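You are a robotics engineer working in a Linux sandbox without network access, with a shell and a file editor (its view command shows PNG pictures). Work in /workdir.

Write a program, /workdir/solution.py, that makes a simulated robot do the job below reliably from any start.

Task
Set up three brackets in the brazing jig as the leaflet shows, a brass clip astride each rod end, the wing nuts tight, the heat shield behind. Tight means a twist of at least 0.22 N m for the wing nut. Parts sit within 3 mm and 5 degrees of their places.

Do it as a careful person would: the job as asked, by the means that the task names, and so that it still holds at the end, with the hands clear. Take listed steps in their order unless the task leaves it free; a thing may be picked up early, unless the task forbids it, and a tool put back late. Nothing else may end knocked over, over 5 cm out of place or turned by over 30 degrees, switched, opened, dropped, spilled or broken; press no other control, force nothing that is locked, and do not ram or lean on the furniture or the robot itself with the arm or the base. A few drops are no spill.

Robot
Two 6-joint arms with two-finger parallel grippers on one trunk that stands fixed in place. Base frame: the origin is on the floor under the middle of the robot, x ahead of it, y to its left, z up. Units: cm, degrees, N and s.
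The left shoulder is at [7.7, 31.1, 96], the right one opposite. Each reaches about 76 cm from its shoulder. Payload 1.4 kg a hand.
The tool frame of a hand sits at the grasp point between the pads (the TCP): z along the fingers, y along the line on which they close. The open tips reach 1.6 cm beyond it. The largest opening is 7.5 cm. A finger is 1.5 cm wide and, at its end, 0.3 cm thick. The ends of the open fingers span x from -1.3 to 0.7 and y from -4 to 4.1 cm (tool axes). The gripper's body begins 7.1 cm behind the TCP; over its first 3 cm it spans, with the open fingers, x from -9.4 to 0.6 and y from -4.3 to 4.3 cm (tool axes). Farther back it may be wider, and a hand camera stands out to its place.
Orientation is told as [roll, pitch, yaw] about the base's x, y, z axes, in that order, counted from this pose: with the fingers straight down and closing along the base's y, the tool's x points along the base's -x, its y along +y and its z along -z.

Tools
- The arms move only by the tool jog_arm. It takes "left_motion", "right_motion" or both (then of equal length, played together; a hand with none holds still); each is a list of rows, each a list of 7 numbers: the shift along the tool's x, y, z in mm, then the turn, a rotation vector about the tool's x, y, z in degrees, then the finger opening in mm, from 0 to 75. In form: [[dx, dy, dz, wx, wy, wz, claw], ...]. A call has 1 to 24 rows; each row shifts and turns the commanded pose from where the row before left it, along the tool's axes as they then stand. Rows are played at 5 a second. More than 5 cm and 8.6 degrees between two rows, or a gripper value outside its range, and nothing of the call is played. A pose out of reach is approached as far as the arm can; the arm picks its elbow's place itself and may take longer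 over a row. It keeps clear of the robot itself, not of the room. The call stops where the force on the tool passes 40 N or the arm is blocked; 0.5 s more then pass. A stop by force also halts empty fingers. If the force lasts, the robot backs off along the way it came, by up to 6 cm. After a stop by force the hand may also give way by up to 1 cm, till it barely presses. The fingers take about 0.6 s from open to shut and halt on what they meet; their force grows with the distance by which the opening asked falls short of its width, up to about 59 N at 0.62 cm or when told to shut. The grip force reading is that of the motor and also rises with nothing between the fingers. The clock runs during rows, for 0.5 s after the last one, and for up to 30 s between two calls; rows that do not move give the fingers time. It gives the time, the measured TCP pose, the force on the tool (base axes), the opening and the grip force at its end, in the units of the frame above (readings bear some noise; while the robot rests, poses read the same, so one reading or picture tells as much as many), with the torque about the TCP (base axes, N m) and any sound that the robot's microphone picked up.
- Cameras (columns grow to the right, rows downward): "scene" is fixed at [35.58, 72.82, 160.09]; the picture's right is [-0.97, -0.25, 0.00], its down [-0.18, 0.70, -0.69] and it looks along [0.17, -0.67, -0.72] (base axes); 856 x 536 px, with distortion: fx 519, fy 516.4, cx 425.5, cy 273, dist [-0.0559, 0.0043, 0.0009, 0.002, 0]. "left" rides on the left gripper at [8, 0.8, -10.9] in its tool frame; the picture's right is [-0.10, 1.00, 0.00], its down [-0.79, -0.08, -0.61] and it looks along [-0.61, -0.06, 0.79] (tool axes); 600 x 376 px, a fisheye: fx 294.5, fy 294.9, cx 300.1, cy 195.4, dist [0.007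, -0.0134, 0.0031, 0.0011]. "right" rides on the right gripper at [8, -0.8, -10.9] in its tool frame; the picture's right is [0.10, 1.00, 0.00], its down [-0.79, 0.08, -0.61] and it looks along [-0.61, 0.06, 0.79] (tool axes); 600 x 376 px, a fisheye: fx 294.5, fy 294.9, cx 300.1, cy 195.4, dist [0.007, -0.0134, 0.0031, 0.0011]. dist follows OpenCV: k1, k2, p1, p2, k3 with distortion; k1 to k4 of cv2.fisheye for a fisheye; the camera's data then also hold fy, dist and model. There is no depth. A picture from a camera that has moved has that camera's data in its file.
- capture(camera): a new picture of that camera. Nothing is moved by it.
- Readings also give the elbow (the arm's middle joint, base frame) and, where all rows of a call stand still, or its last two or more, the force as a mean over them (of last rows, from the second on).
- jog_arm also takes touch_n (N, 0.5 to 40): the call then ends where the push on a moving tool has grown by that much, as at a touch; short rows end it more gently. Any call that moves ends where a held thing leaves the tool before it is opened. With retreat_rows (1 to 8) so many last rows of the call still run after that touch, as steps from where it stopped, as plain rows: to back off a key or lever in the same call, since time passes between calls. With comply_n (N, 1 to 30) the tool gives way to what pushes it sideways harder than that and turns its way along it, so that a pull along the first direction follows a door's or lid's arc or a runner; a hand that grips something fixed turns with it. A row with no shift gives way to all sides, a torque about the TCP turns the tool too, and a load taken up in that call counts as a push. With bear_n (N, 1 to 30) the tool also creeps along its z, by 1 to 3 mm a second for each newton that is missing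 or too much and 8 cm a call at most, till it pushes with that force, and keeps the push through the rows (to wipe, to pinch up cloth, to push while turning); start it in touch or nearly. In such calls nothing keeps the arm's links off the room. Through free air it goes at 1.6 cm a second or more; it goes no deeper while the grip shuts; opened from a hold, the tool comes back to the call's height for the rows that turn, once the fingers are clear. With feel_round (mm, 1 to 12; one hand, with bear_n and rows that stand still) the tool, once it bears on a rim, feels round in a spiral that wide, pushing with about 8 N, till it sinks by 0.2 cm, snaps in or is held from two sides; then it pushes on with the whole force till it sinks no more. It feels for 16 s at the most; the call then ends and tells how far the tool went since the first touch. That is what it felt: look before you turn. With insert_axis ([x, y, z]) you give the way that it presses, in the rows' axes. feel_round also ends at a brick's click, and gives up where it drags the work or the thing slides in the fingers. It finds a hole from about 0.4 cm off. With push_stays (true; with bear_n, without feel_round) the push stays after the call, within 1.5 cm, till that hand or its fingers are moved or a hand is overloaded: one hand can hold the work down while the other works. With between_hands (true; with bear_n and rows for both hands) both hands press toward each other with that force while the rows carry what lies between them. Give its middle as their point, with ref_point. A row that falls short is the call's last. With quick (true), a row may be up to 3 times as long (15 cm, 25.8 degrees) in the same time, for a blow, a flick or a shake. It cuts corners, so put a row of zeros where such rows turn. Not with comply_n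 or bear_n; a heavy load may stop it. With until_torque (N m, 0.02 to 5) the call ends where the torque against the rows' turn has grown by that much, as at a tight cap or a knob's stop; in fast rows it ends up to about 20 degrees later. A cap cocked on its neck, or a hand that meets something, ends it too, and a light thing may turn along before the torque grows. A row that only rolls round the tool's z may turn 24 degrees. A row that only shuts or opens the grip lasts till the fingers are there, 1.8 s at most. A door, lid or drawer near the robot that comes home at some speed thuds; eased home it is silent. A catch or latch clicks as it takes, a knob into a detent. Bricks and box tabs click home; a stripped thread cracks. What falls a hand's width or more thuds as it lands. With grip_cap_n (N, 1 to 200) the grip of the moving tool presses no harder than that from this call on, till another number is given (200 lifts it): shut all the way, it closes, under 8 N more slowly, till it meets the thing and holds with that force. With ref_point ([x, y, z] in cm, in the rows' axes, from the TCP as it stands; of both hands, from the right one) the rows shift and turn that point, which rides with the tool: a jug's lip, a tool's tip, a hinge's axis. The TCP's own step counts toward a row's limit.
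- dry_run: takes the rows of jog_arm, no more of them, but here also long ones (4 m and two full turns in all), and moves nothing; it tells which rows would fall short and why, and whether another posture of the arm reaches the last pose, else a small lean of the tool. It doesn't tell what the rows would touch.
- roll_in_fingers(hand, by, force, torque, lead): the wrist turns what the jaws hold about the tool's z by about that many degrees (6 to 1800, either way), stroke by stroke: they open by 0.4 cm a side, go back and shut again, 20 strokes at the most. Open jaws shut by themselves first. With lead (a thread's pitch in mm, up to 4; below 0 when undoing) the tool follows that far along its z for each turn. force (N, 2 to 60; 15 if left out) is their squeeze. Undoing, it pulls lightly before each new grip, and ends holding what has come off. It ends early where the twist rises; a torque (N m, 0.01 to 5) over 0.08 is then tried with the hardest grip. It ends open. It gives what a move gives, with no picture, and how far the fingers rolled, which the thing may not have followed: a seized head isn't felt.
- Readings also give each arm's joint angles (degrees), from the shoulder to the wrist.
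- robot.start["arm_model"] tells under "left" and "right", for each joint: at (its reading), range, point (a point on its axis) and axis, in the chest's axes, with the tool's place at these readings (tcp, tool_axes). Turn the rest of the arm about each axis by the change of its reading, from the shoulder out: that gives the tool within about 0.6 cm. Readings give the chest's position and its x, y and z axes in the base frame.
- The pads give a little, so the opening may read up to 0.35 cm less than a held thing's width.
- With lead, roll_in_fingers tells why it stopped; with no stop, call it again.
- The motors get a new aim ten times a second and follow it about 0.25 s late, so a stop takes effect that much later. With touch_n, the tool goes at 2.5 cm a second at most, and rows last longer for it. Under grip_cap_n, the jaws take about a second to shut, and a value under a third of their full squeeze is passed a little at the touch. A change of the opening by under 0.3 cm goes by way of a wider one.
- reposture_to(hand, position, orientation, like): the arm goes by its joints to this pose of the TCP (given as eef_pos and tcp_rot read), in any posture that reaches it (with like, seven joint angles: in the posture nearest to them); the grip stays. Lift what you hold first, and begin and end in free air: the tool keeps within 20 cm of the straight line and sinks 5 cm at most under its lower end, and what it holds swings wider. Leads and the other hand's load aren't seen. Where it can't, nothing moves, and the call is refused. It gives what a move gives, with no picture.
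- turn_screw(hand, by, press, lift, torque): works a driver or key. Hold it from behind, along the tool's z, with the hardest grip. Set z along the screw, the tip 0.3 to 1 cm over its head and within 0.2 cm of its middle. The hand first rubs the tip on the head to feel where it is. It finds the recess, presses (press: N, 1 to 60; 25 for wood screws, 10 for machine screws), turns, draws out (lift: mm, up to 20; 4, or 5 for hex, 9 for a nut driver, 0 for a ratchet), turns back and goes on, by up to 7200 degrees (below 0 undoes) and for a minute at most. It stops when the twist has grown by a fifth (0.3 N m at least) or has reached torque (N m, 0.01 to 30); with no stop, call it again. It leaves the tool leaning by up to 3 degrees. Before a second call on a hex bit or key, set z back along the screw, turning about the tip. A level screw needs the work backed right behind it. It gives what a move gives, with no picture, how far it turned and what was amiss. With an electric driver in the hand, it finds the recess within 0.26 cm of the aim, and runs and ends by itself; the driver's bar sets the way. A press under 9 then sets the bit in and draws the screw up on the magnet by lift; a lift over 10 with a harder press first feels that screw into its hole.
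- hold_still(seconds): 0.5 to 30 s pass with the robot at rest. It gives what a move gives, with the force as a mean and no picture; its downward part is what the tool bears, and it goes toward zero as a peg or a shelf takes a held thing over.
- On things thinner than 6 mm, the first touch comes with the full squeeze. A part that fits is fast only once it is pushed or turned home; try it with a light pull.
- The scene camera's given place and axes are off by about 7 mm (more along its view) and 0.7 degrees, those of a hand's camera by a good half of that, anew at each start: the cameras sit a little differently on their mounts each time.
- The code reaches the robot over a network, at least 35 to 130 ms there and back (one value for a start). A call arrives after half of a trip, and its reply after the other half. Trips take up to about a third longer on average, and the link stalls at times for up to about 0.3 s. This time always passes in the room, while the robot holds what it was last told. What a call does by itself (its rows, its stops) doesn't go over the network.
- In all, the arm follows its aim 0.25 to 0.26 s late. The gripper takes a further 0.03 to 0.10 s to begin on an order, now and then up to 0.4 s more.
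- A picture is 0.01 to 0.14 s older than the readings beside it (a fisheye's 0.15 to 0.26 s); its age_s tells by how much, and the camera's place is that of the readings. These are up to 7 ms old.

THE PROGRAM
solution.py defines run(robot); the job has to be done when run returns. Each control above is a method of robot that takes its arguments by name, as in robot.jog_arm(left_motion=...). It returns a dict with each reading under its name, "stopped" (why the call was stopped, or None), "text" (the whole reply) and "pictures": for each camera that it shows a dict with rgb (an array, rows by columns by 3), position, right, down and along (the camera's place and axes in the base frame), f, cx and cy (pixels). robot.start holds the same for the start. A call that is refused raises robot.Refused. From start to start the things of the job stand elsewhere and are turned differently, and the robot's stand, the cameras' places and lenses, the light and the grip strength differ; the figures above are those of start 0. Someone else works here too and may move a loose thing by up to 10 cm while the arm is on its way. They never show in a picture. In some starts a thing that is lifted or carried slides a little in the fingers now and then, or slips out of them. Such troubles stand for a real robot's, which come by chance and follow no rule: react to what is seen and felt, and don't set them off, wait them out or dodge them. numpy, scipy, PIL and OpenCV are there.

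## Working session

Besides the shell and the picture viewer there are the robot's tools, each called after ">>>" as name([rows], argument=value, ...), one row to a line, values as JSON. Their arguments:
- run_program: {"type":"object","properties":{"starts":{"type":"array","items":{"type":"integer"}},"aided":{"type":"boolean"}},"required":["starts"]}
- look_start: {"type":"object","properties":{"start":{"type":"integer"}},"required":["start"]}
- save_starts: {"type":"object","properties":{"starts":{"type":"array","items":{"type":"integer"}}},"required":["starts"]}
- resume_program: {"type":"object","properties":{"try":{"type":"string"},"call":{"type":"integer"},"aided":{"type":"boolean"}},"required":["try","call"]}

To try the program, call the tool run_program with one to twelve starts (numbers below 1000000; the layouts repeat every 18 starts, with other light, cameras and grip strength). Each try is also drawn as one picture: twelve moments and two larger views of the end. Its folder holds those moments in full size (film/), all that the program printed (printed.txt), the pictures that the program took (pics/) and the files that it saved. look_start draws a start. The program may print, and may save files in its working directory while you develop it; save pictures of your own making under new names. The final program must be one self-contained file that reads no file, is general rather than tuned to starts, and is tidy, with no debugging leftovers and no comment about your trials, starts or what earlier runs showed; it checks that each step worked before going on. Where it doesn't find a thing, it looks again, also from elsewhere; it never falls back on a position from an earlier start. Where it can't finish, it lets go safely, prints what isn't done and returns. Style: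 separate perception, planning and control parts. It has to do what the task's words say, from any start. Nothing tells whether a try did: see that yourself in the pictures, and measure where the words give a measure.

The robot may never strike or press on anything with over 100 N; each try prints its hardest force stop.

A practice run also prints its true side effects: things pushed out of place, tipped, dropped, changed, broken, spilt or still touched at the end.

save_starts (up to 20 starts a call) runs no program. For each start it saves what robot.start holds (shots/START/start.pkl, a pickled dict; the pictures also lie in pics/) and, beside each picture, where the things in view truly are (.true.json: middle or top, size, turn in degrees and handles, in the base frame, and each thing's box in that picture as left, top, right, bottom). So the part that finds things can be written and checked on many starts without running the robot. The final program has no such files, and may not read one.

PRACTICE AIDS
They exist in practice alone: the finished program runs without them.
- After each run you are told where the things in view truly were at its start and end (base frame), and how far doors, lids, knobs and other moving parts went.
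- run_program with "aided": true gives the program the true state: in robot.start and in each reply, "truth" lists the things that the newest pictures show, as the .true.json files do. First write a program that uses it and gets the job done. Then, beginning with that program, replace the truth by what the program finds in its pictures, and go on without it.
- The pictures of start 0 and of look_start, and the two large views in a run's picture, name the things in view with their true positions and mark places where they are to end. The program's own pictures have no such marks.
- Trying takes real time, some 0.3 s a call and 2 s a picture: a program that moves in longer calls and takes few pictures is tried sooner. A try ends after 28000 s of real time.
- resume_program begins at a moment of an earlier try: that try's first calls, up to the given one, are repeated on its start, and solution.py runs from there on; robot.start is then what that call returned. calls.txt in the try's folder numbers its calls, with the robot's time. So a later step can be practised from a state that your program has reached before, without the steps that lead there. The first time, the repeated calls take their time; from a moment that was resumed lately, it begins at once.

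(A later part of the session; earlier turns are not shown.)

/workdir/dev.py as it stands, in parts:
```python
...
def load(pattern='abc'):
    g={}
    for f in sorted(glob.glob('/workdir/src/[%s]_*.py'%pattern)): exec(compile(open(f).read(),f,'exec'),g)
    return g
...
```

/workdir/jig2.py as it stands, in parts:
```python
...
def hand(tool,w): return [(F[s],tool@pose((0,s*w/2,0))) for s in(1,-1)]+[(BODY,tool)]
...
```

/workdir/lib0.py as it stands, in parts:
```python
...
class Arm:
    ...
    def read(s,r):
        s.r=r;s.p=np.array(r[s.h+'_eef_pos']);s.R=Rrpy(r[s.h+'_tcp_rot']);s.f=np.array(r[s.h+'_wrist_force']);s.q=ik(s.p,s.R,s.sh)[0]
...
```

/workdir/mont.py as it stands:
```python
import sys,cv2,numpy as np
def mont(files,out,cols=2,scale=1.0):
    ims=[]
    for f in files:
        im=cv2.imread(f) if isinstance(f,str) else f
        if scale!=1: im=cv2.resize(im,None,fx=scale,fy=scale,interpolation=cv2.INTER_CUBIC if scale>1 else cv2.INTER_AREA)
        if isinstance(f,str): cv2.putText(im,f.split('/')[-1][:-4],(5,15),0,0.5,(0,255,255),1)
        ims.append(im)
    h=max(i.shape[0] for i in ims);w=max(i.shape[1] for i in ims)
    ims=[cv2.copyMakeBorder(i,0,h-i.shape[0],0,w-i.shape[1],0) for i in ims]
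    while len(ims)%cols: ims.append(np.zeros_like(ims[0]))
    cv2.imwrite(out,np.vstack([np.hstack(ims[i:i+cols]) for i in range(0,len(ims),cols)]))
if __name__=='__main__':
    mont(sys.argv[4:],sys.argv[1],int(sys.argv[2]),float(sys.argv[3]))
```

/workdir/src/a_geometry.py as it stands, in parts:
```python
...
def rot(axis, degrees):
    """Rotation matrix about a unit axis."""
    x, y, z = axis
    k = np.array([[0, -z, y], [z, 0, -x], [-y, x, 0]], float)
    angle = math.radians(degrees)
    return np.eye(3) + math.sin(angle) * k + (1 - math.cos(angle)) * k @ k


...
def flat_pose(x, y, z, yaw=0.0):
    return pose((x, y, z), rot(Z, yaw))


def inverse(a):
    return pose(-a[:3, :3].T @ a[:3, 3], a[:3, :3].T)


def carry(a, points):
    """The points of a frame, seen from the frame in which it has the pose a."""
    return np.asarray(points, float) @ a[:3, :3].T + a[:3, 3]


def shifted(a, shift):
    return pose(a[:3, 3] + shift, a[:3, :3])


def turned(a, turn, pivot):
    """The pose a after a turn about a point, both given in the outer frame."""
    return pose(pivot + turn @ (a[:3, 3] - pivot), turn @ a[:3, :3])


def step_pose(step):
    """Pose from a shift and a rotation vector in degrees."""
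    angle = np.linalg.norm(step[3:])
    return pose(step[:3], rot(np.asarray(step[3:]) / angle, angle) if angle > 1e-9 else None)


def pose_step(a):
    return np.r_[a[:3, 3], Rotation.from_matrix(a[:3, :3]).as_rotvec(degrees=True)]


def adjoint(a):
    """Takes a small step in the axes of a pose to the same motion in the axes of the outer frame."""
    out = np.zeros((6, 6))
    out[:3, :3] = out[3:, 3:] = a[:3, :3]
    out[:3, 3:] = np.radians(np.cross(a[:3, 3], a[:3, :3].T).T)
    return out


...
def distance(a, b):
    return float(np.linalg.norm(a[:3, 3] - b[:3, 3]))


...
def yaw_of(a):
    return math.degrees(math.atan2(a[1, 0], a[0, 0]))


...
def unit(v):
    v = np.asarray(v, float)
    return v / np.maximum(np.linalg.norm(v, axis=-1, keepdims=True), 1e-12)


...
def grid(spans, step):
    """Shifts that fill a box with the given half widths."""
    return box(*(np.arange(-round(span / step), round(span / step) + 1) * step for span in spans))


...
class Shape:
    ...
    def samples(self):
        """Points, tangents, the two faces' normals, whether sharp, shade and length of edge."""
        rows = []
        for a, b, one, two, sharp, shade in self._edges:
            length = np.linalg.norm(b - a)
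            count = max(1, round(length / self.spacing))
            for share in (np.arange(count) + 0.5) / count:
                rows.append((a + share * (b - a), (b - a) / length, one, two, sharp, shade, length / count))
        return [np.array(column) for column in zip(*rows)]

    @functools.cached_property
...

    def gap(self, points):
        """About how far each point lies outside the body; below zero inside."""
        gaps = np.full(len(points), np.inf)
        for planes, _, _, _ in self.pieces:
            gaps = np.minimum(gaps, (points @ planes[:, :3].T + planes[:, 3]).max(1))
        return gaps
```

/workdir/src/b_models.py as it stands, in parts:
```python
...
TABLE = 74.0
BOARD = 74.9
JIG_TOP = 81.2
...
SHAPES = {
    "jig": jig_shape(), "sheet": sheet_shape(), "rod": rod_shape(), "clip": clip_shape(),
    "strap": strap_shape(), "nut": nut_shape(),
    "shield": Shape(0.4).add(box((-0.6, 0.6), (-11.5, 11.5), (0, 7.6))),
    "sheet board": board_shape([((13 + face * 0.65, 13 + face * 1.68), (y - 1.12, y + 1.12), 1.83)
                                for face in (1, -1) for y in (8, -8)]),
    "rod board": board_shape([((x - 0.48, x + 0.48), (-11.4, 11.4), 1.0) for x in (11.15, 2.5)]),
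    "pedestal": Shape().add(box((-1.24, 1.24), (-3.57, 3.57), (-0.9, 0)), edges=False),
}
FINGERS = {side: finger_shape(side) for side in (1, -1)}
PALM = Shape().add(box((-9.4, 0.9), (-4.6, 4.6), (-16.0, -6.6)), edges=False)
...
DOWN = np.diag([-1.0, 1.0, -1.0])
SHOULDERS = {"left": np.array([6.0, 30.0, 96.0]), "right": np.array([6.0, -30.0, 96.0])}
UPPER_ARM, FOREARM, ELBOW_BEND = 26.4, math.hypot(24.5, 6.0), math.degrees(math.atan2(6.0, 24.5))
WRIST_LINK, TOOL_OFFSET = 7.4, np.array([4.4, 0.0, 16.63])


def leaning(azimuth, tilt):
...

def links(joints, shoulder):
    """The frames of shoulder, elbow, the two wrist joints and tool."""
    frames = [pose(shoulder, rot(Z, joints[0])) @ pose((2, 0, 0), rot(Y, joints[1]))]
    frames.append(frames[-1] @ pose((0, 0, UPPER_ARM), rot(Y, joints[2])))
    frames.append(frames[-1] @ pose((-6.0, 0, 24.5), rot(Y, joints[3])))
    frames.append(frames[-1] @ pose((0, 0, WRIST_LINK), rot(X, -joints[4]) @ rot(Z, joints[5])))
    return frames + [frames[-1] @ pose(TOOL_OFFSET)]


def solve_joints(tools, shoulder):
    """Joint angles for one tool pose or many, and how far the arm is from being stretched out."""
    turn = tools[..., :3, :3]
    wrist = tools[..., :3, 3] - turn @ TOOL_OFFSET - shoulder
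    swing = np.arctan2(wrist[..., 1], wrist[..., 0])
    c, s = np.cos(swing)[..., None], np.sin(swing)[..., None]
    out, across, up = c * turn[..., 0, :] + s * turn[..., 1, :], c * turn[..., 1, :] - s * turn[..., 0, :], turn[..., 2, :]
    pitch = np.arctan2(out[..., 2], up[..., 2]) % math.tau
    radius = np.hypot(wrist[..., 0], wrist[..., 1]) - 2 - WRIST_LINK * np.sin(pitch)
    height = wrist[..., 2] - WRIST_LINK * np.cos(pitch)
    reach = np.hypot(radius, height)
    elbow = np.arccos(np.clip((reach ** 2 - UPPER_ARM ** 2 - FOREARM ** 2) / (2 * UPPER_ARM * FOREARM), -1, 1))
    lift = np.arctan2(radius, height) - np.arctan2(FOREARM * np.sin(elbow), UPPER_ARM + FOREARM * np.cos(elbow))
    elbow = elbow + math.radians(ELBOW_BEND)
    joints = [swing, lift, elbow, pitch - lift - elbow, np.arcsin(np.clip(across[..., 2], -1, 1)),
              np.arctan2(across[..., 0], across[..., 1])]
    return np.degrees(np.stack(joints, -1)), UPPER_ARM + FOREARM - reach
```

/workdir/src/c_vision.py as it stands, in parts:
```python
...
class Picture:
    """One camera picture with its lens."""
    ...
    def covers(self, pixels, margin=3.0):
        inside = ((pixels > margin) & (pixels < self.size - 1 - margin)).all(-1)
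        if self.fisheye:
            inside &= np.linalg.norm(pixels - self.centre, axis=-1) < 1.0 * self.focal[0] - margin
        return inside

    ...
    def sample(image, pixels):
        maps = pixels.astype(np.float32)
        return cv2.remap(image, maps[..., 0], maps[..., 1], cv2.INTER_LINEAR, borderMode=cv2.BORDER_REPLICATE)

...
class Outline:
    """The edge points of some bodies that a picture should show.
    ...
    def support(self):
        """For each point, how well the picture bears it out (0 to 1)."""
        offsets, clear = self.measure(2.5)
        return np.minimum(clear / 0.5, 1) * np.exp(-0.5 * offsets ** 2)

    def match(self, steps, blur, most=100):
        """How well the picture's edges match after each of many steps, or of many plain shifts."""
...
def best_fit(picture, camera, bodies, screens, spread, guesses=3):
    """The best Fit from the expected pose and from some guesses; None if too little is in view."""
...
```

```bash
cd /workdir && cat > src/d_belief.py <<'E'


# =============================================================================
# Perception: one Kalman filter over the errors of the arms, the cameras and the things
# =============================================================================

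def spread_of(shift, turn):
    """Covariance of a step, from standard deviations (one or three each) of its shift and turn."""
    return np.diag(np.r_[np.broadcast_to(shift, 3), np.broadcast_to(turn, 3)].astype(float) ** 2)


class Belief:
    """The joint covariance of the errors of all frames."""

    def __init__(self):
        self.frames = []
        self.cov = np.zeros((0, 0))

    def join(self, frame):
        self.frames.append(frame)
        self.cov = np.pad(self.cov, (0, 6))
        return slice(len(self.cov) - 6, len(self.cov))

    def learn(self, frame, anchor, observer, seen, information, pull=np.zeros(6)):
        """Take in that an anchor on a frame has the pose seen in the frame of an observer."""
        total = np.zeros(len(self.cov))
        for _ in range(3):
            back = inverse(frame.pose @ anchor)
            rows = adjoint(back) @ (frame.twists() - observer.twists())
            gain = np.linalg.solve(np.eye(6) + rows @ self.cov @ rows.T @ information, rows @ self.cov).T
            miss = pose_step(back @ observer.pose @ seen)
            change = gain @ (information @ (miss + rows @ total) + pull) - total
            total += change
            for other in self.frames:
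                other.correct(change[other.span])
            if np.abs(change).max() < 0.3:
                break
        self.cov -= gain @ information @ rows @ self.cov
        self.cov = (self.cov + self.cov.T) / 2


class Frame:
    """An uncertain pose in a parent frame; its error is a step in its own axes."""

    def __init__(self, belief, parent, local, spread):
        self.belief, self.parent, self.local = belief, parent, local
        self.span = belief.join(self)
        belief.cov[self.span, self.span] = spread

    @property
    def pose(self):
        return self.local if self.parent is None else self.parent.pose @ self.local

    def correct(self, step):
        if step.any():
            self.local = self.local @ step_pose(step)

    def own_twists(self):
        return adjoint(self.pose)

    def twists(self):
        """How each error of the belief moves this frame, as a step in the base frame."""
        rows = np.zeros((6, len(self.belief.cov))) if self.parent is None else self.parent.twists()
        rows[:, self.span] = self.own_twists()
        return rows

    def spread(self, observer):
        """The covariance of this frame's pose against another's, in its own axes."""
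        rows = adjoint(inverse(self.pose)) @ (self.twists() - observer.twists())
        return rows @ self.belief.cov @ rows.T

    def loosen(self, spread, axes=None, keep=1.0):
        """Allow for a chance motion, given about a pose of the base frame; keep is what stays of the old error."""
        to_own = np.eye(6) if axes is None else adjoint(inverse(self.pose) @ axes)
        self.belief.cov[self.span] *= keep
        self.belief.cov[:, self.span] *= keep
        self.belief.cov[self.span, self.span] += to_own @ spread @ to_own.T

    def attach(self, parent):
        """Ride on another frame from now on."""
        rows, cov = adjoint(inverse(self.pose)) @ (self.twists() - parent.twists()), self.belief.cov
        cov[self.span] = rows @ cov
        cov[:, self.span] = cov @ rows.T
        self.local, self.parent = inverse(parent.pose) @ self.pose, parent

    def pin(self, where, spread, observer, axes=None):
        """Take in that the frame is at a pose, within a covariance about some axes, against an observer."""
        axes = where if axes is None else axes
        self.belief.learn(self, inverse(where) @ axes, observer, inverse(observer.pose) @ axes, np.linalg.inv(spread))


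class Joints(Frame):
    """The tool as the joint readings give it; its errors are the offsets of those readings."""

    def __init__(self, belief, base):
        super().__init__(belief, base, None, np.diag([0.5, 0.7, 0.7, 3.5, 3.5, 3.5]) ** 2)
        self.readings, self.offsets = np.zeros(6), np.zeros(6)
        self.correct(np.zeros(6))

    def correct(self, step):
        self.offsets = self.offsets + step
        self.local = tool_pose(self.readings + self.offsets)

    def own_twists(self):
        return adjoint(self.parent.pose) @ joint_twists(self.readings + self.offsets)


class Thing(Frame):
    """A part or a fixture."""

    def __init__(self, belief, parent, kind, local, spread):
        super().__init__(belief, parent, local, spread)
        self.kind, self.shape = kind, SHAPES[kind]
        self.seat = None

    @property
    def centre(self):
        return carry(self.pose, self.shape.middle)

    @property
    def body(self):
        return self.shape, self.pose


class Hand:
    """What is believed of one arm: where its tool and camera truly are at given readings."""

    PLAY = spread_of(0.08, 0.22)

    def __init__(self, belief, floor, side, start):
        self.side = side
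        self.base = Frame(belief, floor, pose(SHOULDERS[side]), spread_of((1.5, 1.5, 1.0), (0.4, 0.4, 0.8)))
        self.joints = Joints(belief, self.base)
        self.tool = Frame(belief, self.joints, np.eye(4), self.PLAY)
        self.take(start)
        mount = inverse(self.tool.pose) @ Picture(start["pictures"][side]).told
        self.camera = Frame(belief, self.tool, mount, spread_of(0.45, 0.45))

    def take(self, reply):
        """Take the readings of a reply. The play of the joints changes as they move."""
        turn = Rotation.from_euler("xyz", reply[self.side + "_tcp_rot"], degrees=True).as_matrix() @ DOWN
        readings = solve_joints(pose(reply[self.side + "_eef_pos"] - SHOULDERS[self.side], turn))[0]
        moved = np.linalg.norm(readings - self.joints.readings)
        keep = math.exp(-moved / 15.0 - min(moved, 0.5) / 10.0)
        self.tool.local = step_pose(keep * pose_step(self.tool.local))
        self.tool.loosen((1 - keep ** 2) * self.PLAY, keep=keep)
        self.joints.readings = readings
        self.joints.correct(np.zeros(6))
        self.opening = reply[self.side + "_gripper_width"]

    def tool_at(self, readings):
        return self.base.pose @ tool_pose(readings + self.joints.offsets) @ self.tool.local

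    def readings_for(self, tools):
        """The readings at which the tool truly has a pose (or many), and the room left to the arm's limits."""
        joints, slack = solve_joints(inverse(self.base.pose) @ tools @ inverse(self.tool.local))
        readings = joints - self.joints.offsets
        return readings, room_to_limits(readings, slack)
E
python3 - <<'E'
p='/workdir/src/b_models.py';s=open(p).read()
a=s.index("def links(joints, shoulder):");b=s.index("def solve_joints")
s=s[:a]+'''def links(joints):
    """The frames of shoulder, elbow, the two wrist joints and tool, seen from the arm's foot."""
    frames = [pose(turn=rot(Z, joints[0])) @ pose((2, 0, 0), rot(Y, joints[1]))]
    frames.append(frames[-1] @ pose((0, 0, UPPER_ARM), rot(Y, joints[2])))
    frames.append(frames[-1] @ pose((-6.0, 0, 24.5), rot(Y, joints[3])))
    frames.append(frames[-1] @ pose((0, 0, WRIST_LINK), rot(X, -joints[4]) @ rot(Z, joints[5])))
    return frames + [frames[-1] @ pose(TOOL_OFFSET)]


def tool_pose(joints):
    return links(joints)[-1]


def joint_twists(joints):
    """For each joint a column: the step, seen from the arm's foot, by which one degree moves the tool."""
    shoulder, elbow, wrist, flange, _ = links(joints)
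    points = np.array([np.zeros(3)] + [frame[:3, 3] for frame in (shoulder, elbow, wrist, flange, flange)])
    axes = np.array([Z, shoulder[:3, 1], elbow[:3, 1], wrist[:3, 1], -wrist[:3, 0], flange[:3, 2]])
    return np.c_[np.radians(np.cross(points, axes)), axes].T


'''+s[b:]
s=s.replace("def solve_joints(tools, shoulder):","def solve_joints(tools):").replace(" - turn @ TOOL_OFFSET - shoulder"," - turn @ TOOL_OFFSET")
s+='''

def room_to_limits(joints, slack):
    """Degrees to the nearest limit of a joint, the stretched elbow among them; below zero beyond it."""
    room = np.minimum(joints - JOINT_LIMITS[0], JOINT_LIMITS[1] - joints).min(-1)
    return np.where(slack > 0, room, 10 * slack - 10)
'''
s=s.replace("WRIST_LINK, TOOL_OFFSET = 7.4, np.array([4.4, 0.0, 16.63])\n","WRIST_LINK, TOOL_OFFSET = 7.4, np.array([4.4, 0.0, 16.63])\nJOINT_LIMITS = np.array([[-100, -40, ELBOW_BEND + 12, -88, -84, -118], [100, 100, 165, 88, 84, 118]])\n")
open(p,'w').write(s)
E
python3 - <<'E'
import pickle,numpy as np
import sys;sys.path.insert(0,'/workdir')
import lib0
# how did the nearly stretched arm behave?
print(open('/workdir/runs/007_start8/printed.txt').read()[:3000])
LOG,J=pickle.load(open('/workdir/runs/007_start8/log.pkl','rb'))
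q0=None
for j in J:
    if j[1]=='step' and j[0]=='left':
        if q0 is None: q0=J[4][2]
        print(np.round(j[2]-q0,2),np.round(j[3]-q0,2))
E
```

```text
rep 1.1 [-0.08 -0.34  0.18  3.41 -0.53 -2.11]
rep 0.8 [-0.1  -0.04 -0.24  1.05 -0.23 -0.65]
held [2.37 2.38 3.49 1.61 2.53 2.34]
far 2 [-23.13  54.46  45.68  56.48 -26.82  46.22] [-23.18  53.99  46.73  56.26 -26.03  45.19] [-23.18  54.    46.72  56.24 -26.14  45.43]
far 1 [-22.65  59.46  36.24  61.14 -27.01  46.71] [-22.7   58.61  36.87  61.16 -26.43  46.01] [-22.68  58.4   37.64  60.73 -26.54  46.17]
UNREACHABLE [56.66  4.   90.  ] (array([-22.42,  62.93,  29.52,  64.49, -27.1 ,  46.95]), np.float64(0.48744953539125646))
far 0.5 [-22.42  62.93  29.52  64.49 -27.1   46.95] [-22.67  19.58  82.85  54.27   8.76 -19.91] [-22.67  19.6   82.53  54.22   8.96 -20.22]
UNREACHABLE [57.  4. 90.] (array([-22.28,  66.04,  23.39,  67.58, -27.15,  47.1 ]), np.float64(0.18222963865154895))
far 0.2 [-22.28  66.04  23.39  67.58 -27.15  47.1 ] [-22.68  19.61  82.49  54.25   8.97 -20.23] [-22.68  19.63  82.47  54.25   8.97 -20.23]
rep 154.4 [ 0.01  0.09 -0.47  1.62  0.68 -1.33]
rep 0.8 [ 0.11  0.05 -0.33  0.76  0.28 -0.57]
held [3.7  1.93 2.86 1.9  1.41 2.26]
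far 2 [ 23.13  54.46  45.68  56.48  26.82 -46.22] [ 23.17  54.    46.62  56.02  26.   -45.13] [ 23.16  53.97  46.72  56.    26.18 -45.24]
far 1 [ 22.65  59.46  36.24  61.14  27.01 -46.71] [ 22.58  58.22  38.3   59.43  26.37 -45.72] [ 22.56  58.15  38.46  59.36  26.54 -45.9 ]
UNREACHABLE [56.66 -4.   90.  ] (array([ 22.42,  62.93,  29.52,  64.49,  27.1 , -46.95]), np.float64(0.48744953539125646))
far 0.5 [ 22.42  62.93  29.52  64.49  27.1  -46.95] [22.51 19.37 82.8  55.12 -8.59 19.86] [22.49 19.33 82.85 55.02 -8.64 20.11]
UNREACHABLE [57. -4. 90.] (array([ 22.28,  66.04,  23.39,  67.58,  27.15, -47.1 ]), np.float64(0.18222963865154895))
far 0.2 [ 22.28  66.04  23.39  67.58  27.15 -47.1 ] [22.48 19.32 82.86 55.02 -8.63 20.09] [22.48 19.32 82.84 55.04 -8.63 20.09]

[-1.2 -2.  -2.  -4.  -3.2 -4. ] [-1.06 -1.53 -2.17 -3.21 -2.81 -3.52]
[-0.6 -1.  -1.  -2.  -1.6 -2. ] [-0.75 -1.47 -0.47 -3.15 -2.01 -2.8 ]
[-0.3 -0.5 -0.5 -1.  -0.8 -1. ] [-0.41 -0.86 -0.42 -1.73 -1.33 -1.69]
[-0.15 -0.25 -0.25 -0.5  -0.4  -0.5 ] [-0.22 -0.79  0.38 -1.62 -0.91 -1.35]
[0. 0. 0. 0. 0. 0.] [-0.02 -0.2   0.18 -0.65 -0.68 -0.58]
[0.07 0.12 0.12 0.25 0.2  0.25] [ 0.17 -0.19  0.6  -0.37 -0.59 -0.37]
[0.15 0.25 0.25 0.5  0.4  0.5 ] [ 0.18  0.02  0.42 -0.17 -0.32 -0.03]
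[0.23 0.38 0.38 0.75 0.6  0.75] [ 0.24  0.15  0.43  0.32 -0.05  0.08]
[0.3 0.5 0.5 1.  0.8 1. ] [0.32 0.09 1.11 0.41 0.05 0.47]
[0.23 0.38 0.38 0.75 0.6  0.75] [0.21 0.04 1.05 0.32 0.03 0.55]
[0.15 0.25 0.25 0.5  0.4  0.5 ] [0.12 0.04 1.06 0.41 0.06 0.47]
[0.07 0.12 0.12 0.25 0.2  0.25] [0.03 0.09 0.45 0.46 0.   0.49]
[0. 0. 0. 0. 0. 0.] [ 0.02  0.06  0.43  0.41 -0.03  0.4 ]
[-0.07 -0.12 -0.12 -0.25 -0.2  -0.25] [-0.01 -0.03  0.36  0.16 -0.09  0.22]
[-0.15 -0.25 -0.25 -0.5  -0.4  -0.5 ] [-0.09 -0.   -0.09  0.08 -0.11  0.01]
[-0.23 -0.38 -0.38 -0.75 -0.6  -0.75] [-0.09  0.04 -0.31 -0.15 -0.22 -0.06]
[-0.3 -0.5 -0.5 -1.  -0.8 -1. ] [-0.31 -0.28 -0.07 -0.69 -0.34 -0.38]
[-0.38 -0.62 -0.62 -1.25 -1.   -1.25] [-0.33 -0.25 -0.85 -0.68 -0.55 -0.7 ]
[-0.45 -0.75 -0.75 -1.5  -1.2  -1.5 ] [-0.31 -0.35 -0.88 -0.8  -0.99 -0.75]
[-0.52 -0.88 -0.88 -1.75 -1.4  -1.75] [-0.46 -0.35 -1.1  -0.79 -1.07 -1.2 ]
[-0.6 -1.  -1.  -2.  -1.6 -2. ] [-0.65 -0.79 -0.87 -1.49 -1.06 -1.3 ]
[-0.6 -1.  -1.  -2.  -1.6 -2. ] [-0.65 -0.86 -0.76 -1.75 -1.09 -1.36]
[-0.6 -1.  -1.  -2.  -1.6 -2. ] [-0.66 -0.84 -0.78 -1.74 -1.08 -1.37]
[-0.3 -0.5 -0.5 -1.  -0.8 -1. ] [-0.41 -0.56 -0.94 -1.42 -0.86 -1.19]
[0. 0. 0. 0. 0. 0.] [ 0.11 -0.01 -0.66 -0.41 -0.65 -0.71]
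[0.15 0.25 0.25 0.5  0.4  0.5 ] [ 0.1   0.04  0.17 -0.12 -0.01 -0.35]
[0.3 0.5 0.5 1.  0.8 1. ] [0.2  0.15 0.52 0.26 0.32 0.3 ]
[0.45 0.75 0.75 1.5  1.2  1.5 ] [0.35 0.43 1.11 0.52 0.78 1.09]
```

```bash
cd /workdir && python3 - <<'E'
p='src/a_geometry.py';s=open(p).read()
s=s.replace('''    def gap(self, points):
        """About how far each point lies outside the body; below zero inside."""
        gaps = np.full(len(points), np.inf)
        for planes, _, _, _ in self.pieces:
            gaps = np.minimum(gaps, (points @ planes[:, :3].T + planes[:, 3]).max(1))
        return gaps
''','''    def gap(self, points):
        """About how far each point lies outside the body; below zero inside."""
        gaps = np.full(len(points), np.inf)
        for planes, _, _, _ in self.pieces:
            gaps = np.minimum(gaps, (points @ planes[:, :3].T + planes[:, 3]).max(1))
        return gaps

    def columns(self, where, cell):
        """For each piece at a pose: the cells of a level grid that it covers, and its bottom and top there."""
        for planes, _, _, corners in self.pieces:
            corners, planes = carry(where, corners)[:, :2] / cell, planes @ inverse(where)
            low, high = np.ceil(corners.min(0)).astype(int), np.floor(corners.max(0)).astype(int)
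            cells = np.mgrid[low[0]:high[0] + 1, low[1]:high[1] + 1].reshape(2, -1).T
            under = planes[:, 2] < -1e-6
            heights = -(cell * cells @ planes[:, :2].T + planes[:, 3]) / np.where(under, planes[:, 2], planes[:, 2] + 2e-6)
            bottom, top = heights[:, under].max(1), heights[:, ~under].min(1)
            yield cells[top > bottom], bottom[top > bottom], top[top > bottom]

    def underside(self, where, cell=0.1):
        """Points of the body's lower faces at a pose."""
        return np.concatenate([np.c_[cells * cell, bottom] for cells, bottom, _ in self.columns(where, cell)])
''')
open(p,'w').write(s)
p='src/b_models.py';s=open(p).read()
s=s.replace('''FINGERS = {side''','''# Per part: how many, the period of its turn about the upright, and the ways in which it can lie.
UPRIGHT = np.eye(3)
KINDS = {
    "sheet": (3, 360, [UPRIGHT, rot(X, 180)]),
    "rod": (3, 360, [UPRIGHT]),
    "clip": (6, 180, [UPRIGHT, rot(X, 90), rot(Y, 90), rot(X, 180)]),
    "strap": (3, 180, [UPRIGHT, rot(Y, 90), rot(Y, 180)]),
    "nut": (3, 180, [UPRIGHT, rot(X, 180), rot(X, 110)]),
    "shield": (1, 180, [UPRIGHT, rot(Y, 90)]),
}
FINGERS = {side''')
open(p,'w').write(s)
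E
cat > src/e_world.py <<'E'


# =============================================================================
# Perception: the things on the table
# =============================================================================

class Terrain:
    """The height of the highest body over each spot of the table."""

    CELL = 0.1
    FIRST, COUNT = np.array([100, -800]), np.array([900, 1600])

    def __init__(self, bodies, below=None):
        self.heights = np.full(self.COUNT, TABLE, np.float32) if below is None else below.heights.copy()
        for shape, where in bodies:
            for cells, _, top in shape.columns(where, self.CELL):
                index = self.index(cells)
                self.heights[index] = np.maximum(self.heights[index], top)
        self._widened = {0: self.heights}

    def index(self, cells):
        return tuple(np.moveaxis(np.clip(cells - self.FIRST, 0, self.COUNT - 1), -1, 0))

    def at(self, points, margin=0.0):
        """The greatest height within a margin of each point."""
        cells = round(margin / self.CELL)
        if cells not in self._widened:
            disc = cv2.getStructuringElement(cv2.MORPH_ELLIPSE if cells < 6 else cv2.MORPH_RECT, (2 * cells + 1,) * 2)
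            self._widened[cells] = cv2.dilate(self.heights, disc)
        return self._widened[cells][self.index(np.rint(points[..., :2] / self.CELL).astype(int))]

    def rest(self, shape, where):
        """The pose in which a body comes to lie when it is let down from a pose."""
        for _ in range(3):
            points, middle = shape.underside(where, 0.1 if shape.radius < 4 else 0.2), carry(where, shape.middle)
            arms = np.c_[np.ones(len(points)), points[:, :2] - middle[:2]]
            lift, along_x, along_y = linprog((1, 0, 0), -arms, points[:, 2] - self.at(points),
                                             bounds=[(None, None), (-0.2, 0.2), (-0.2, 0.2)]).x
            lean = step_pose(np.r_[0, 0, 0, np.degrees([along_y, -along_x, 0])])[:3, :3]
            where = shifted(turned(where, lean, middle), lift * Z)
            if math.hypot(along_x, along_y) < 0.02:
                break
        return where


def reddish(colours):
    red, green, blue = np.moveaxis(colours, -1, 0)
    return (red > 1.9 * green) & (red > 1.9 * blue) & (red > 30)


class View:
    """A picture and the frame of the camera that took it."""

    def __init__(self, data, camera, hand=None):
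        self.picture, self.camera, self.hand = Picture(data), camera, hand

    def hand_bodies(self):
        return hand_bodies(self.hand.tool.pose, self.hand.opening) if self.hand else []

    def pixels(self, points):
        """Where points of the base frame show, and whether they are in the picture."""
        ahead = carry(inverse(self.camera.pose), points)
        pixels = self.picture.pixels(ahead)
        return pixels, self.picture.covers(pixels) & (ahead[..., 2] > 1)

    def range_to(self, point):
        return float(np.linalg.norm(self.camera.pose[:3, 3] - point))


class World:
    """Everything that has been found, kept up to date from pictures."""

    LEVEL = spread_of((3.0, 3.0, 0.02), (0.05, 0.05, 5.0))

    def __init__(self, start):
        self.belief = Belief()
        self.floor = Frame(self.belief, None, np.eye(4), spread_of(0, 0))
        self.hands = {side: Hand(self.belief, self.floor, side, start) for side in SHOULDERS}
        told = Picture(start["pictures"]["scene"]).told
        self.scene = Frame(self.belief, self.floor, told, spread_of((0.5, 0.5, 1.0), 0.5))
        self.things = []

    def all(self, *kinds):
        return [thing for thing in self.things if thing.kind in kinds]

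    @property
    def jig(self):
        return self.all("jig")[0]

    def add(self, kind, where, spread, parent=None):
        parent = parent or self.floor
        self.things.append(Thing(self.belief, parent, kind, inverse(parent.pose) @ where, spread))
        return self.things[-1]

    def terrain(self, without=()):
        lying = [thing for thing in self.things if thing not in without and not self.is_held(thing)]
        return Terrain([thing.body for thing in lying])

    def is_held(self, thing):
        return any(thing.parent is hand.tool for hand in self.hands.values())

    # ---- following what is known ----

    def screens(self, view, centre, radius, without=()):
        """The bodies that may hide something in a ball from a camera."""
        eye = view.camera.pose[:3, 3]
        ray, found = unit(centre - eye), view.hand_bodies()
        for thing in self.things:
            offset = thing.centre - eye
            along = np.clip(offset @ ray, 0, view.range_to(centre))
            if thing not in without and np.linalg.norm(offset - along * ray) < radius + thing.shape.radius:
                found.append(thing.body)
        return found

    def fit(self, view, where, bodies, spread, without=(), guesses=3):
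        """Fit bodies that belong to a pose, given the covariance of that pose against the camera."""
        shape, first = bodies[0]
        screens = self.screens(view, carry(first, shape.middle), shape.radius, without)
        back = inverse(where)
        return best_fit(view.picture, back @ view.camera.pose, [(s, back @ w) for s, w in bodies],
                        [(s, back @ w) for s, w in screens], spread, guesses)

    def take_fit(self, view, frame, where, fit):
        seen = inverse(view.camera.pose) @ where @ fit.motion @ fit.anchor
        self.belief.learn(frame, fit.anchor, view.camera, seen, fit.information, fit.pull)

    def follow(self, view, thing, enough=0.45):
        """Correct the belief by where a view shows a thing. Gives the support, or None if it is out of view."""
        group = [thing] + [other for other in self.things if other.seat is not None and other.parent is thing]
        fit = self.fit(view, thing.pose, [member.body for member in group], thing.spread(view.camera), group, 5)
        if fit is not None and fit.merit > enough:
            self.take_fit(view, thing, thing.pose, fit)
        return fit and fit.merit

    def follow_fingers(self, view):
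        """Correct the camera's place on the hand by where it sees the fingers."""
        tool = view.hand.tool
        held = [thing.body for thing in self.things if thing.parent is tool]
        bodies = hand_bodies(np.eye(4), view.hand.opening)
        fit = best_fit(view.picture, view.camera.local, bodies, [(s, inverse(tool.pose) @ w) for s, w in held],
                       tool.spread(view.camera), 5)
        if fit is not None and fit.merit > 0.4:
            self.take_fit(view, tool, tool.pose, fit)
        return fit and fit.merit

    def follow_fixtures(self, view):
        """Correct the belief by the jig and the boards, the nearest first."""
        fixtures = self.all("jig", "sheet board", "rod board")
        return [self.follow(view, thing, 0.4) for thing in sorted(fixtures, key=lambda t: view.range_to(t.centre))]

    # ---- finding what is not known ----

    def find_fixture(self, view, kind, height, xs, ys, yaws):
        """Find the jig or a board anywhere in a region of the table."""
        shape, tile, best = SHAPES[kind], 12.0, []
        shifts = grid((tile / 2, tile / 2, 0), 0.5)
        for x, y, yaw in itertools.product(np.arange(*xs, tile) + tile / 2, np.arange(*ys, tile) + tile / 2, yaws):
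            where = flat_pose(x, y, height, yaw)
            outline = Outline(view.picture, view.camera.pose, [(shape, where)], [t.body for t in self.things])
            if outline.size > 30:
                scores = outline.match(shifts, 2.0)
                best.append((scores.max(), shifted(where, shifts[scores.argmax()])))
        found = []
        for _, where in sorted(best, key=lambda pair: -pair[0])[:6]:
            spread = spread_of((0.5, 0.5, 0.02), (0.05, 0.05, 1.5)) + self.blur_at(view, where)
            found.append((self.fit(view, where, [(shape, where)], spread), where))
        fit, where = max(found, key=lambda pair: pair[0].merit, default=(None, None))
        if fit is not None and fit.merit > 0.3:
            thing = self.add(kind, where, spread_of((3.0, 3.0, 0.02), (0.05, 0.05, 5.0 if len(yaws) > 1 else 0.3)))
            self.take_fit(view, thing, where, fit)
        return fit and fit.merit

    def blur_at(self, view, where):
        """How unsure it is where a camera shows a pose of the base frame."""
        back = adjoint(inverse(where))
        return back @ self.floor.spread(view.camera) @ back.T

    def candidates(self, view, kind, terrain, middle, spans, attitudes, raised=0.0):
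        """Poses in a region at which a part of a kind matches the picture's edges best."""
        shape, found = SHAPES[kind], []
        tile = min(5.0, 2 * max(spans))
        tiles = grid((*np.maximum(np.array(spans) - tile / 2, 0), 0), tile) + (*middle[:2], 0)
        for spot in tiles:
            spot[2] = terrain.at(spot) + raised
            cell = view.range_to(spot) / view.picture.focal[0]
            blur = 1.0 if shape.radius < 12 * cell else 2.0
            shifts = grid((tile / 2, tile / 2, 0), max(1.2 * blur * cell, shape.radius / 20))
            tops = spot + shifts
            tops[:, 2] = terrain.at(tops) + raised + min(shape.middle[2], 0.7)
            pixels, shown = view.pixels(tops)
            if kind == "strap":
                shown &= reddish(view.picture.sample(cv2.dilate(view.picture.smooth, None), pixels[None])[0])
            if not shown.any():
                continue
            shifts = shifts[shown]
            for index, attitude in enumerate(attitudes):
                period = KINDS[kind][1] if index == 0 else 360
                for yaw in np.arange(0, period, np.clip(60 / shape.radius, 6, 20)):
                    where = pose(turn=rot(Z, yaw) @ attitude)
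                    feet = carry(where, shape.samples[0][::max(1, len(shape.samples[0]) // 40)])
                    where[:3, 3] = spot - (*carry(where, shape.middle)[:2], feet[:, 2].min())
                    outline = Outline(view.picture, view.camera.pose, [(shape, where)])
                    if outline.size > 4:
                        feet = feet + where[:3, 3] + shifts[:, None] * (1, 1, 0)
                        shifts[:, 2] = (terrain.at(feet) - feet[..., 2]).max(1) + raised
                        scores = outline.match(shifts, blur, 40)
                        found.append((scores.max(), index, shifted(where, shifts[scores.argmax()])))
        return sorted(found, key=lambda row: -row[0])
E
cat > dev.py <<'E'
import glob,pickle,sys,time,json
def load(pattern='a-z'):
    g={}
    for f in sorted(glob.glob('/workdir/src/[%s]_*.py'%pattern)): exec(compile(open(f).read(),f,'exec'),g)
    return g
import numpy as np,cv2
np.set_printoptions(precision=2,suppress=True,linewidth=200)
from mont import mont
def draw(pic,outlines,scale=3,crop=None,gain=1.15,measure=0):
    im=np.clip(pic.rgb[...,::-1]*gain,0,255).astype(np.uint8)
    x0,y0,x1,y1=[int(v) for v in crop] if crop is not None else (0,0,im.shape[1],im.shape[0])
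    im=cv2.warpAffine(im,np.float32([[scale,0,-x0*scale],[0,scale,-y0*scale]]),(int((x1-x0)*scale),int((y1-y0)*scale)),flags=cv2.INTER_CUBIC)
    for k,o in enumerate(outlines):
        if not len(o.points): continue
        s=o.support()
        for p,w in zip(o.pixels,s):
            q=(p-[x0,y0])*scale
            cv2.circle(im,(int(q[0]*16),int(q[1]*16)),16 if scale>=2 else 10,(0,255,0) if w>.4 else (255,0,255),-1,cv2.LINE_AA,4)
    return np.rot90(im,2).copy() if pic.fisheye else im
def shot(s):
    return pickle.load(open(f'/workdir/shots/{s}/start.pkl','rb')),json.load(open(glob.glob(f'/workdir/shots/{s}/pics/*scene*.true.json')[0]))['things']
E
cat > t1.py <<'E'
from dev import *
globals().update(load('a-e'))
ims=[]
for s in range(18):
    st,tr=shot(s);t=time.time();W=World(st);v=View(st['pictures']['scene'],W.scene)
    m=[W.find_fixture(v,'jig',JIG_TOP,(40,64),(-18,18),[0]),W.find_fixture(v,'sheet board',BOARD,(38,68),(12,50),[-4,0,4]),W.find_fixture(v,'rod board',BOARD,(38,68),(-50,-14),[-4,0,4])]
    sh=[x for x in tr if x['name']=='heat shield'][0];rods=np.mean([x['centre'] for x in tr if x['name']=='bent rod'],0)
    print(s,np.array(m,float),[(t.pose[:2,3],round(yaw_of(t.pose),1)) for t in W.things],np.array(sh['centre'][:2])-(13,0),sh['yaw']+90,rods[:2]-(7.4,0),round(time.time()-t,1),flush=True)
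E
python3 t1.py
```

```text
0 [0.78 0.75 0.54] [(array([60.86, -5.5 ]), 0.3), (array([60.04, 30.04]), -2.7), (array([ 62.21, -42.52]), 2.2)] [59.9 29.3] -3.0 [ 61.7 -37.4] 3.0
1 [0.83 0.65 0.73] [(array([55.66,  3.59]), 0.0), (array([53.71, 37.49]), 1.2), (array([ 55.1 , -29.54]), -0.1)] [53.7 38.5] 1.0 [ 55.1 -28.6] 3.1
2 [0.4  0.7  0.65] [(array([46.45, -5.1 ]), 0.0), (array([41.63, 29.76]), 0.5), (array([ 44.65, -36.6 ]), -0.0)] [43.  29.4] 1.0 [ 43.87 -37.3 ] 3.5
3 [0.71 0.76 0.73] [(array([50.12, -6.  ]), 0.0), (array([49.55, 28.55]), 0.5), (array([ 49.68, -39.13]), 0.1)] [50. 29.] 0.0 [ 50.1 -38.6] 3.5
4 [0.65 0.63 0.63] [(array([ 55.42, -10.76]), -0.1), (array([54.5 , 25.24]), -3.6), (array([ 54.55, -43.17]), -1.9)] [54.5 24.6] -3.0 [ 54.9 -43. ] 3.7
5 [0.76 0.75 0.71] [(array([59.84, -5.28]), 0.1), (array([59.01, 31.27]), 0.6), (array([ 60.54, -37.46]), -1.0)] [59.8 31. ] 1.0 [ 61.23 -37.9 ] 4.1
6 [0.51 0.39 0.76] [(array([55.01, -9.81]), 0.2), (array([50.35, 21.96]), -1.8), (array([ 56.52, -29.69]), 0.5)] [55. 39.] 3.0 [ 57.13 -27.4 ] 4.3
7 [0.81 0.79 0.69] [(array([56.45, -4.48]), 0.0), (array([58.38, 31.84]), 1.4), (array([ 55.4 , -36.48]), 2.3)] [57.6 30.9] 1.0 [ 54.47 -37.4 ] 3.3
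8 [0.52 0.7  0.77] [(array([51.54, -5.35]), 0.1), (array([48.86, 28.8 ]), 0.4), (array([ 50.26, -38.42]), -3.7)] [48.  28.6] 0.0 [ 49.33 -39.1 ] 3.4
9 [0.83 0.65 0.74] [(array([50.36, -5.71]), -0.1), (array([51.61, 28.27]), -1.1), (array([ 49.02, -38.32]), 3.3)] [51.8 28.1] -1.0 [ 49.4 -37.7] 3.3
10 [0.8  0.66 0.7 ] [(array([60.23, -5.7 ]), 0.0), (array([61.69, 28.36]), -0.8), (array([ 59.73, -38.74]), -0.1)] [62.  28.2] -1.0 [ 60.1 -38.6] 2.9
11 [0.84 0.69 0.65] [(array([55.33, -0.4 ]), 0.2), (array([55.59, 34.19]), -3.0), (array([ 56.95, -32.27]), 2.1)] [55.9 33.2] -3.0 [ 57.  -32.1] 2.8
12 [0.72 0.68 0.66] [(array([55.65, -0.62]), -0.0), (array([59.71, 35.59]), -2.2), (array([ 56.17, -32.48]), -0.4)] [59.5 35.3] -2.0 [ 56.13 -32.5 ] 3.2
13 [0.75 0.58 0.69] [(array([54.22,  3.9 ]), -0.1), (array([55.39, 39.27]), -2.6), (array([ 53.58, -29.28]), -0.1)] [56.3 39.3] -3.0 [ 55.1 -28.6] 3.3
14 [0.78 0.7  0.74] [(array([61.24, -6.09]), -0.0), (array([60.8 , 27.57]), -2.2), (array([ 59.12, -39.56]), -1.3)] [60.  27.6] -2.0 [ 58.4 -39.2] 2.9
15 [0.72 0.6  0.74] [(array([ 60.44, -10.97]), 0.0), (array([57.99, 22.77]), 0.9), (array([ 59.86, -44.04]), -0.0)] [58.1 23.3] 1.0 [ 60.1 -43.6] 3.0
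16 [0.78 0.72 0.68] [(array([60.42, -4.99]), 0.1), (array([58.99, 29.27]), 1.6), (array([ 61.48, -36.58]), 0.7)] [59.  28.9] 2.0 [ 61.6 -37.1] 3.0
17 [0.37 0.68 0.56] [(array([56.81,  9.56]), 0.0), (array([59.13, 45.79]), -0.5), (array([ 56.23, -23.51]), 0.0)] [58.  45.3] -1.0 [ 55.1 -23.6] 2.9
```

```bash
cd /workdir && cat > t2.py <<'E'
from dev import *
globals().update(load('a-e'))
n=int(sys.argv[1])
st,tr=shot(n);W=World(st);v=View(st['pictures']['scene'],W.scene)
W.find_fixture(v,'jig',JIG_TOP,(40,64),(-18,18),[0])
L=pickle.load(open(f'runs/005_start{n}/log.pkl','rb'))
def view(l):
    h=W.hands[l[1]];h.take({l[1]+'_eef_pos':l[3],l[1]+'_tcp_rot':Rotation.from_matrix(l[4]@DOWN.T).as_euler('xyz',degrees=True),l[1]+'_gripper_width':l[6]})
    return View(l[2],h.camera,h)
D={l[0]:l for l in L}
for l in L:
    if not(l[0][:3]=='cal' and int(''.join(c for c in l[0] if c.isdigit()))<5): continue
    t=time.time();v=view(l);f=W.follow_fingers(v);a=v.hand.tool.pose;m=W.follow_fixtures(v)
    print(l[0],'%.2f'%f,np.array(m,float),pose_step(inverse(a)@v.hand.tool.pose),v.hand.joints.offsets,W.jig.pose[:3,3],'%.2f'%(time.time()-t))
for name,kind,ys in(('lb0','sheet board',(12,50)),('rb0','rod board',(-50,-14))):
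    t=time.time();v=view(D[name]);print(W.follow_fixtures(v),W.find_fixture(v,kind,BOARD,(38,68),ys,[-4,0,4]),W.things[-1].pose[:3,3],yaw_of(W.things[-1].pose),time.time()-t)
for name,kinds in(('lb0',('shield','sheet','clip')),('rb0',('rod','nut','strap'))):
    v=view(D[name]);print(W.follow_fixtures(v));b=W.all('sheet board' if name[0]=='l' else 'rod board')[0];T=W.terrain()
    for kind in kinds:
        t=time.time();C=W.candidates(v,kind,T,b.centre,(16,12) if kind!='strap' else (25,30),KINDS[kind][2][:1],0.9 if kind=='sheet' else 0);t1=time.time()-t
        got=[]
        for sc,i,w in C:
            if all(distance(w,o)>1.5 for o in got):
                got.append(w);fit=W.fit(v,w,[(SHAPES[kind],w)],spread_of((.3,.3,.1),(1,1,6)),guesses=1)
                if fit is None: continue
                p=w@fit.motion;c=carry(p,SHAPES[kind].middle);tt=min([x for x in D[name][5]],key=lambda x:np.linalg.norm(c-x['centre']))
                print('  ',kind,'%.2f %.2f %.0f'%(sc,fit.merit,fit.outline.size),c,'%.0f'%yaw_of(p),tt['name'],c-tt['centre'],tt['yaw']+90)
                if len(got)>KINDS[kind][0]+2: break
        print(kind,t1)
E
python3 t2.py 8
```

```text
Traceback (most recent call last):
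  File "/workdir/t2.py", line 13, in <module>
    t=time.time();v=view(l);f=W.follow_fingers(v);a=v.hand.tool.pose;m=W.follow_fixtures(v)
                              ~~~~~~~~~~~~~~~~^^^
  File "/workdir/src/e_world.py", line 140, in follow_fingers
    fit = best_fit(view.picture, view.camera.local, bodies, [(s, inverse(tool.pose) @ w) for s, w in held],
  File "/workdir/src/c_vision.py", line 230, in best_fit
    outline = Outline(picture, camera, bodies, screens)
  File "/workdir/src/c_vision.py", line 86, in __init__
    points, tangents, one, two, sharp, shade, length = shape.samples
    ^^^^^^^^^^^^^^^^^^^^^^^^^^^^^^^^^^^^^^^^^^^^^^^^
ValueError: not enough values to unpack (expected 7, got 0)
```

```bash
cd /workdir && python3 - <<'E'
p='src/e_world.py';s=open(p).read()
s=s.replace('''        held = [thing.body for thing in self.things if thing.parent is tool]
        bodies = hand_bodies(np.eye(4), view.hand.opening)
        fit = best_fit(view.picture, view.camera.local, bodies, [(s, inverse(tool.pose) @ w) for s, w in held],
                       tool.spread(view.camera), 5)
''','''        held = [(thing.shape, thing.local) for thing in self.things if thing.parent is tool]
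        *fingers, palm = hand_bodies(np.eye(4), view.hand.opening)
        fit = best_fit(view.picture, view.camera.local, fingers, held + [palm], tool.spread(view.camera), 5)
''')
open(p,'w').write(s)
p='src/a_geometry.py';s=open(p).read()
s=s.replace('''        return [np.array(column) for column in zip(*rows)]
''','''        return [np.array(column) for column in zip(*rows)]
''')
open(p,'w').write(s)
E
python3 t2.py 8
```

```text
calleft0 0.89 [0.85] [-1.76 -1.42 -0.11  0.81 -5.8  -1.89] [-0.06 -0.19 -0.17 -5.41  0.39 -1.45] [51.8  -5.75 81.2 ] 0.53
calleft1 0.86 [0.79] [-0.18  0.36  0.05  0.17  0.55  0.07] [ 0.27  0.02 -0.71 -5.33 -0.14 -0.46] [52.01 -5.62 81.2 ] 0.14
calleft2 0.78 [0.83] [-0.03  0.07  0.16 -0.26  0.28 -0.1 ] [ 0.35  0.04 -0.65 -5.28 -0.42 -0.46] [52.03 -5.63 81.2 ] 0.16
calleft3 0.85 [0.85] [-0.06  0.04 -0.04 -0.17 -0.16 -0.07] [ 0.36 -0.01 -0.66 -5.15 -0.37 -0.54] [52.05 -5.62 81.2 ] 0.17
calleft4 0.86 [0.81] [-0.09  0.08  0.13 -0.02  0.18  0.05] [ 0.43 -0.04 -0.6  -5.18 -0.58 -0.41] [52.09 -5.63 81.2 ] 0.16
calright0 0.83 [0.8] [ 0.71 -1.26  0.4  -2.69  2.46  3.98] [-0.15  0.33  0.16  3.11  0.72  2.78] [51.55 -5.59 81.2 ] 0.45
calright1 0.82 [0.85] [ 0.08  0.    0.12 -0.16  0.5  -0.48] [-0.28  0.44  0.26  3.15  1.    2.09] [51.6  -5.63 81.2 ] 0.22
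calright2 0.91 [0.86] [ 0.06  0.09  0.01 -0.24  0.18 -0.18] [-0.27  0.31  0.2   3.48  1.05  2.1 ] [51.55 -5.64 81.2 ] 0.20
calright3 0.86 [0.82] [-0.06  0.07 -0.08 -0.03 -0.09 -0.05] [-0.27  0.26  0.16  3.61  1.09  2.13] [51.54 -5.65 81.2 ] 0.19
calright4 0.80 [0.87] [ 0.07  0.04  0.04 -0.01  0.05 -0.32] [-0.27  0.41  0.1   3.52  1.14  2.14] [51.54 -5.64 81.2 ] 0.20
[0.8006091742985015] 0.609335955232206 [43.66 28.43 74.89] 0.375441384845973 1.04073166847229
[0.7629128783364564, None] 0.7830082676235567 [ 50.07 -38.75  74.89] -3.989057178380008 1.0382928848266602
[0.6201059285776501, 0.8378076962134918, None]
   shield 0.14 0.50 94 [39.13 19.58 78.68] 90 brass clip [2.03 0.08 3.38] -7.0
   shield 0.14 0.45 82 [35.47 19.58 78.69] 90 brass clip [-1.63  0.08  3.39] -7.0
   shield 0.14 0.69 111 [58.97 24.88 80.52] -177 heat shield [-2.03 -3.72  1.82] 0.0
   shield 0.13 0.73 104 [58.97 27.84 80.52] 180 heat shield [-2.03 -0.76  1.82] 0.0
shield 1.4370951652526855
   sheet 0.28 0.94 80 [45.22 33.57 75.92] -3 sheet offcut [ 0.72 -0.03  0.02] -3.0
   sheet 0.21 0.99 46 [37.23 33.53 75.9 ] 2 sheet offcut [ 0.73 -0.07 -0.  ] 2.0
   sheet 0.19 0.92 62 [53.25 33.63 75.85] 1 sheet offcut [ 0.75 -0.07 -0.05] 1.0
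   sheet 0.16 0.46 53 [39.05 37.54 75.89] 90 sheet offcut [ 2.55  3.94 -0.01] 2.0
   sheet 0.16 0.47 41 [35.5  20.69 75.89] 21 brass clip [-1.6   1.19  0.59] -7.0
   sheet 0.15 0.34 39 [59.12 34.02 77.71] 92 heat shield [-1.88  5.42 -0.99] 0.0
sheet 2.7220375537872314
   clip 0.30 0.75 11 [37.75 24.27 75.3 ] 83 brass clip [ 0.65 -0.03 -0.  ] 0.0
   clip 0.30 0.68 14 [45.29 24.27 75.3 ] 18 brass clip [ 0.69 -0.03  0.  ] 7.0
   clip 0.30 0.66 14 [45.32 19.49 75.29] 1 brass clip [ 0.72 -0.01 -0.01] 0.0
   clip 0.29 0.60 12 [55.53 29.52 75.28] 61 sheet offcut [ 3.03 -4.18 -0.62] 1.0
   clip 0.28 0.67 11 [37.74 19.51 75.29] 81 brass clip [ 0.64  0.01 -0.01] -7.0
   clip 0.26 0.66 13 [58.77 21.36 76.94] 78 brass clip [6.67 1.76 1.64] 7.0
   clip 0.26 0.70 9 [58.03 19.47 77.14] 78 brass clip [ 5.93 -0.13  1.84] 7.0
clip 2.1584506034851074
[0.7958158843100933, 0.8093481509422084, None]
   rod 0.25 0.82 91 [ 57.7  -39.18  76.17] -6 bent rod [ 1.   -0.08 -0.03] -6.0
   rod 0.22 0.81 70 [ 58.01 -30.91  76.2 ] -3 bent rod [ 0.71 -0.01  0.  ] -3.0
   rod 0.22 0.49 95 [ 62.42 -39.39  76.06] 86 bent rod [ 5.72 -0.29 -0.14] -6.0
   rod 0.20 0.46 90 [ 62.29 -41.35  76.04] 86 bent rod [ 5.59 -2.25 -0.16] -6.0
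   rod 0.20 0.48 94 [ 62.66 -36.09  76.04] 86 bent rod [ 5.96  3.01 -0.16] -6.0
   rod 0.20 0.52 92 [ 62.98 -33.81  75.82] 86 bent rod [ 5.68 -2.91 -0.38] -3.0
rod 4.200976848602295
   nut 0.26 0.86 33 [ 37.59 -37.84  75.91] 105 clamp strap [-7.71 10.56  0.31] 213.0
   nut 0.19 0.85 32 [ 38.12 -30.34  75.91] 85 bent rod [-19.18   0.56  -0.29] -3.0
   nut 0.17 0.56 36 [ 37.09 -45.35  75.9 ] 113 clamp strap [-8.21  3.05  0.3 ] 213.0
   nut 0.16 0.55 18 [ 60.99 -46.44  76.84] 137 bent rod [4.79 0.86 0.64] -2.0
   nut 0.15 0.33 31 [ 37.43 -39.45  75.92] 63 clamp strap [-7.87  8.95  0.32] 213.0
   nut 0.15 0.35 23 [ 35.87 -44.9   75.92] 3 clamp strap [-9.43  3.5   0.32] 213.0
nut 0.9649713039398193
   strap 0.28 0.91 48 [37.52 -8.64 74.69] 17 clamp strap [ 0.72 -0.04 -0.01] 18.0
   strap 0.24 0.95 48 [ 46.   -48.61  75.6 ] 33 clamp strap [ 0.7  -0.21  0.  ] 213.0
   strap 0.23 0.87 61 [ 43.8  -56.    74.69] 112 clamp strap [ 0.7  -0.2  -0.01] -68.0
   strap 0.16 0.46 50 [ 57.76 -67.9   74.68] 113 clamp strap [ 14.66 -12.1   -0.02] -68.0
   strap 0.14 0.51 50 [ 37.98 -10.2   74.75] 17 clamp strap [ 1.18 -1.6   0.05] 18.0
   strap 0.14 0.49 50 [ 57.69 -63.03  74.68] 174 bent rod [  1.49 -15.73  -1.52] -2.0
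strap 0.5352892875671387
```

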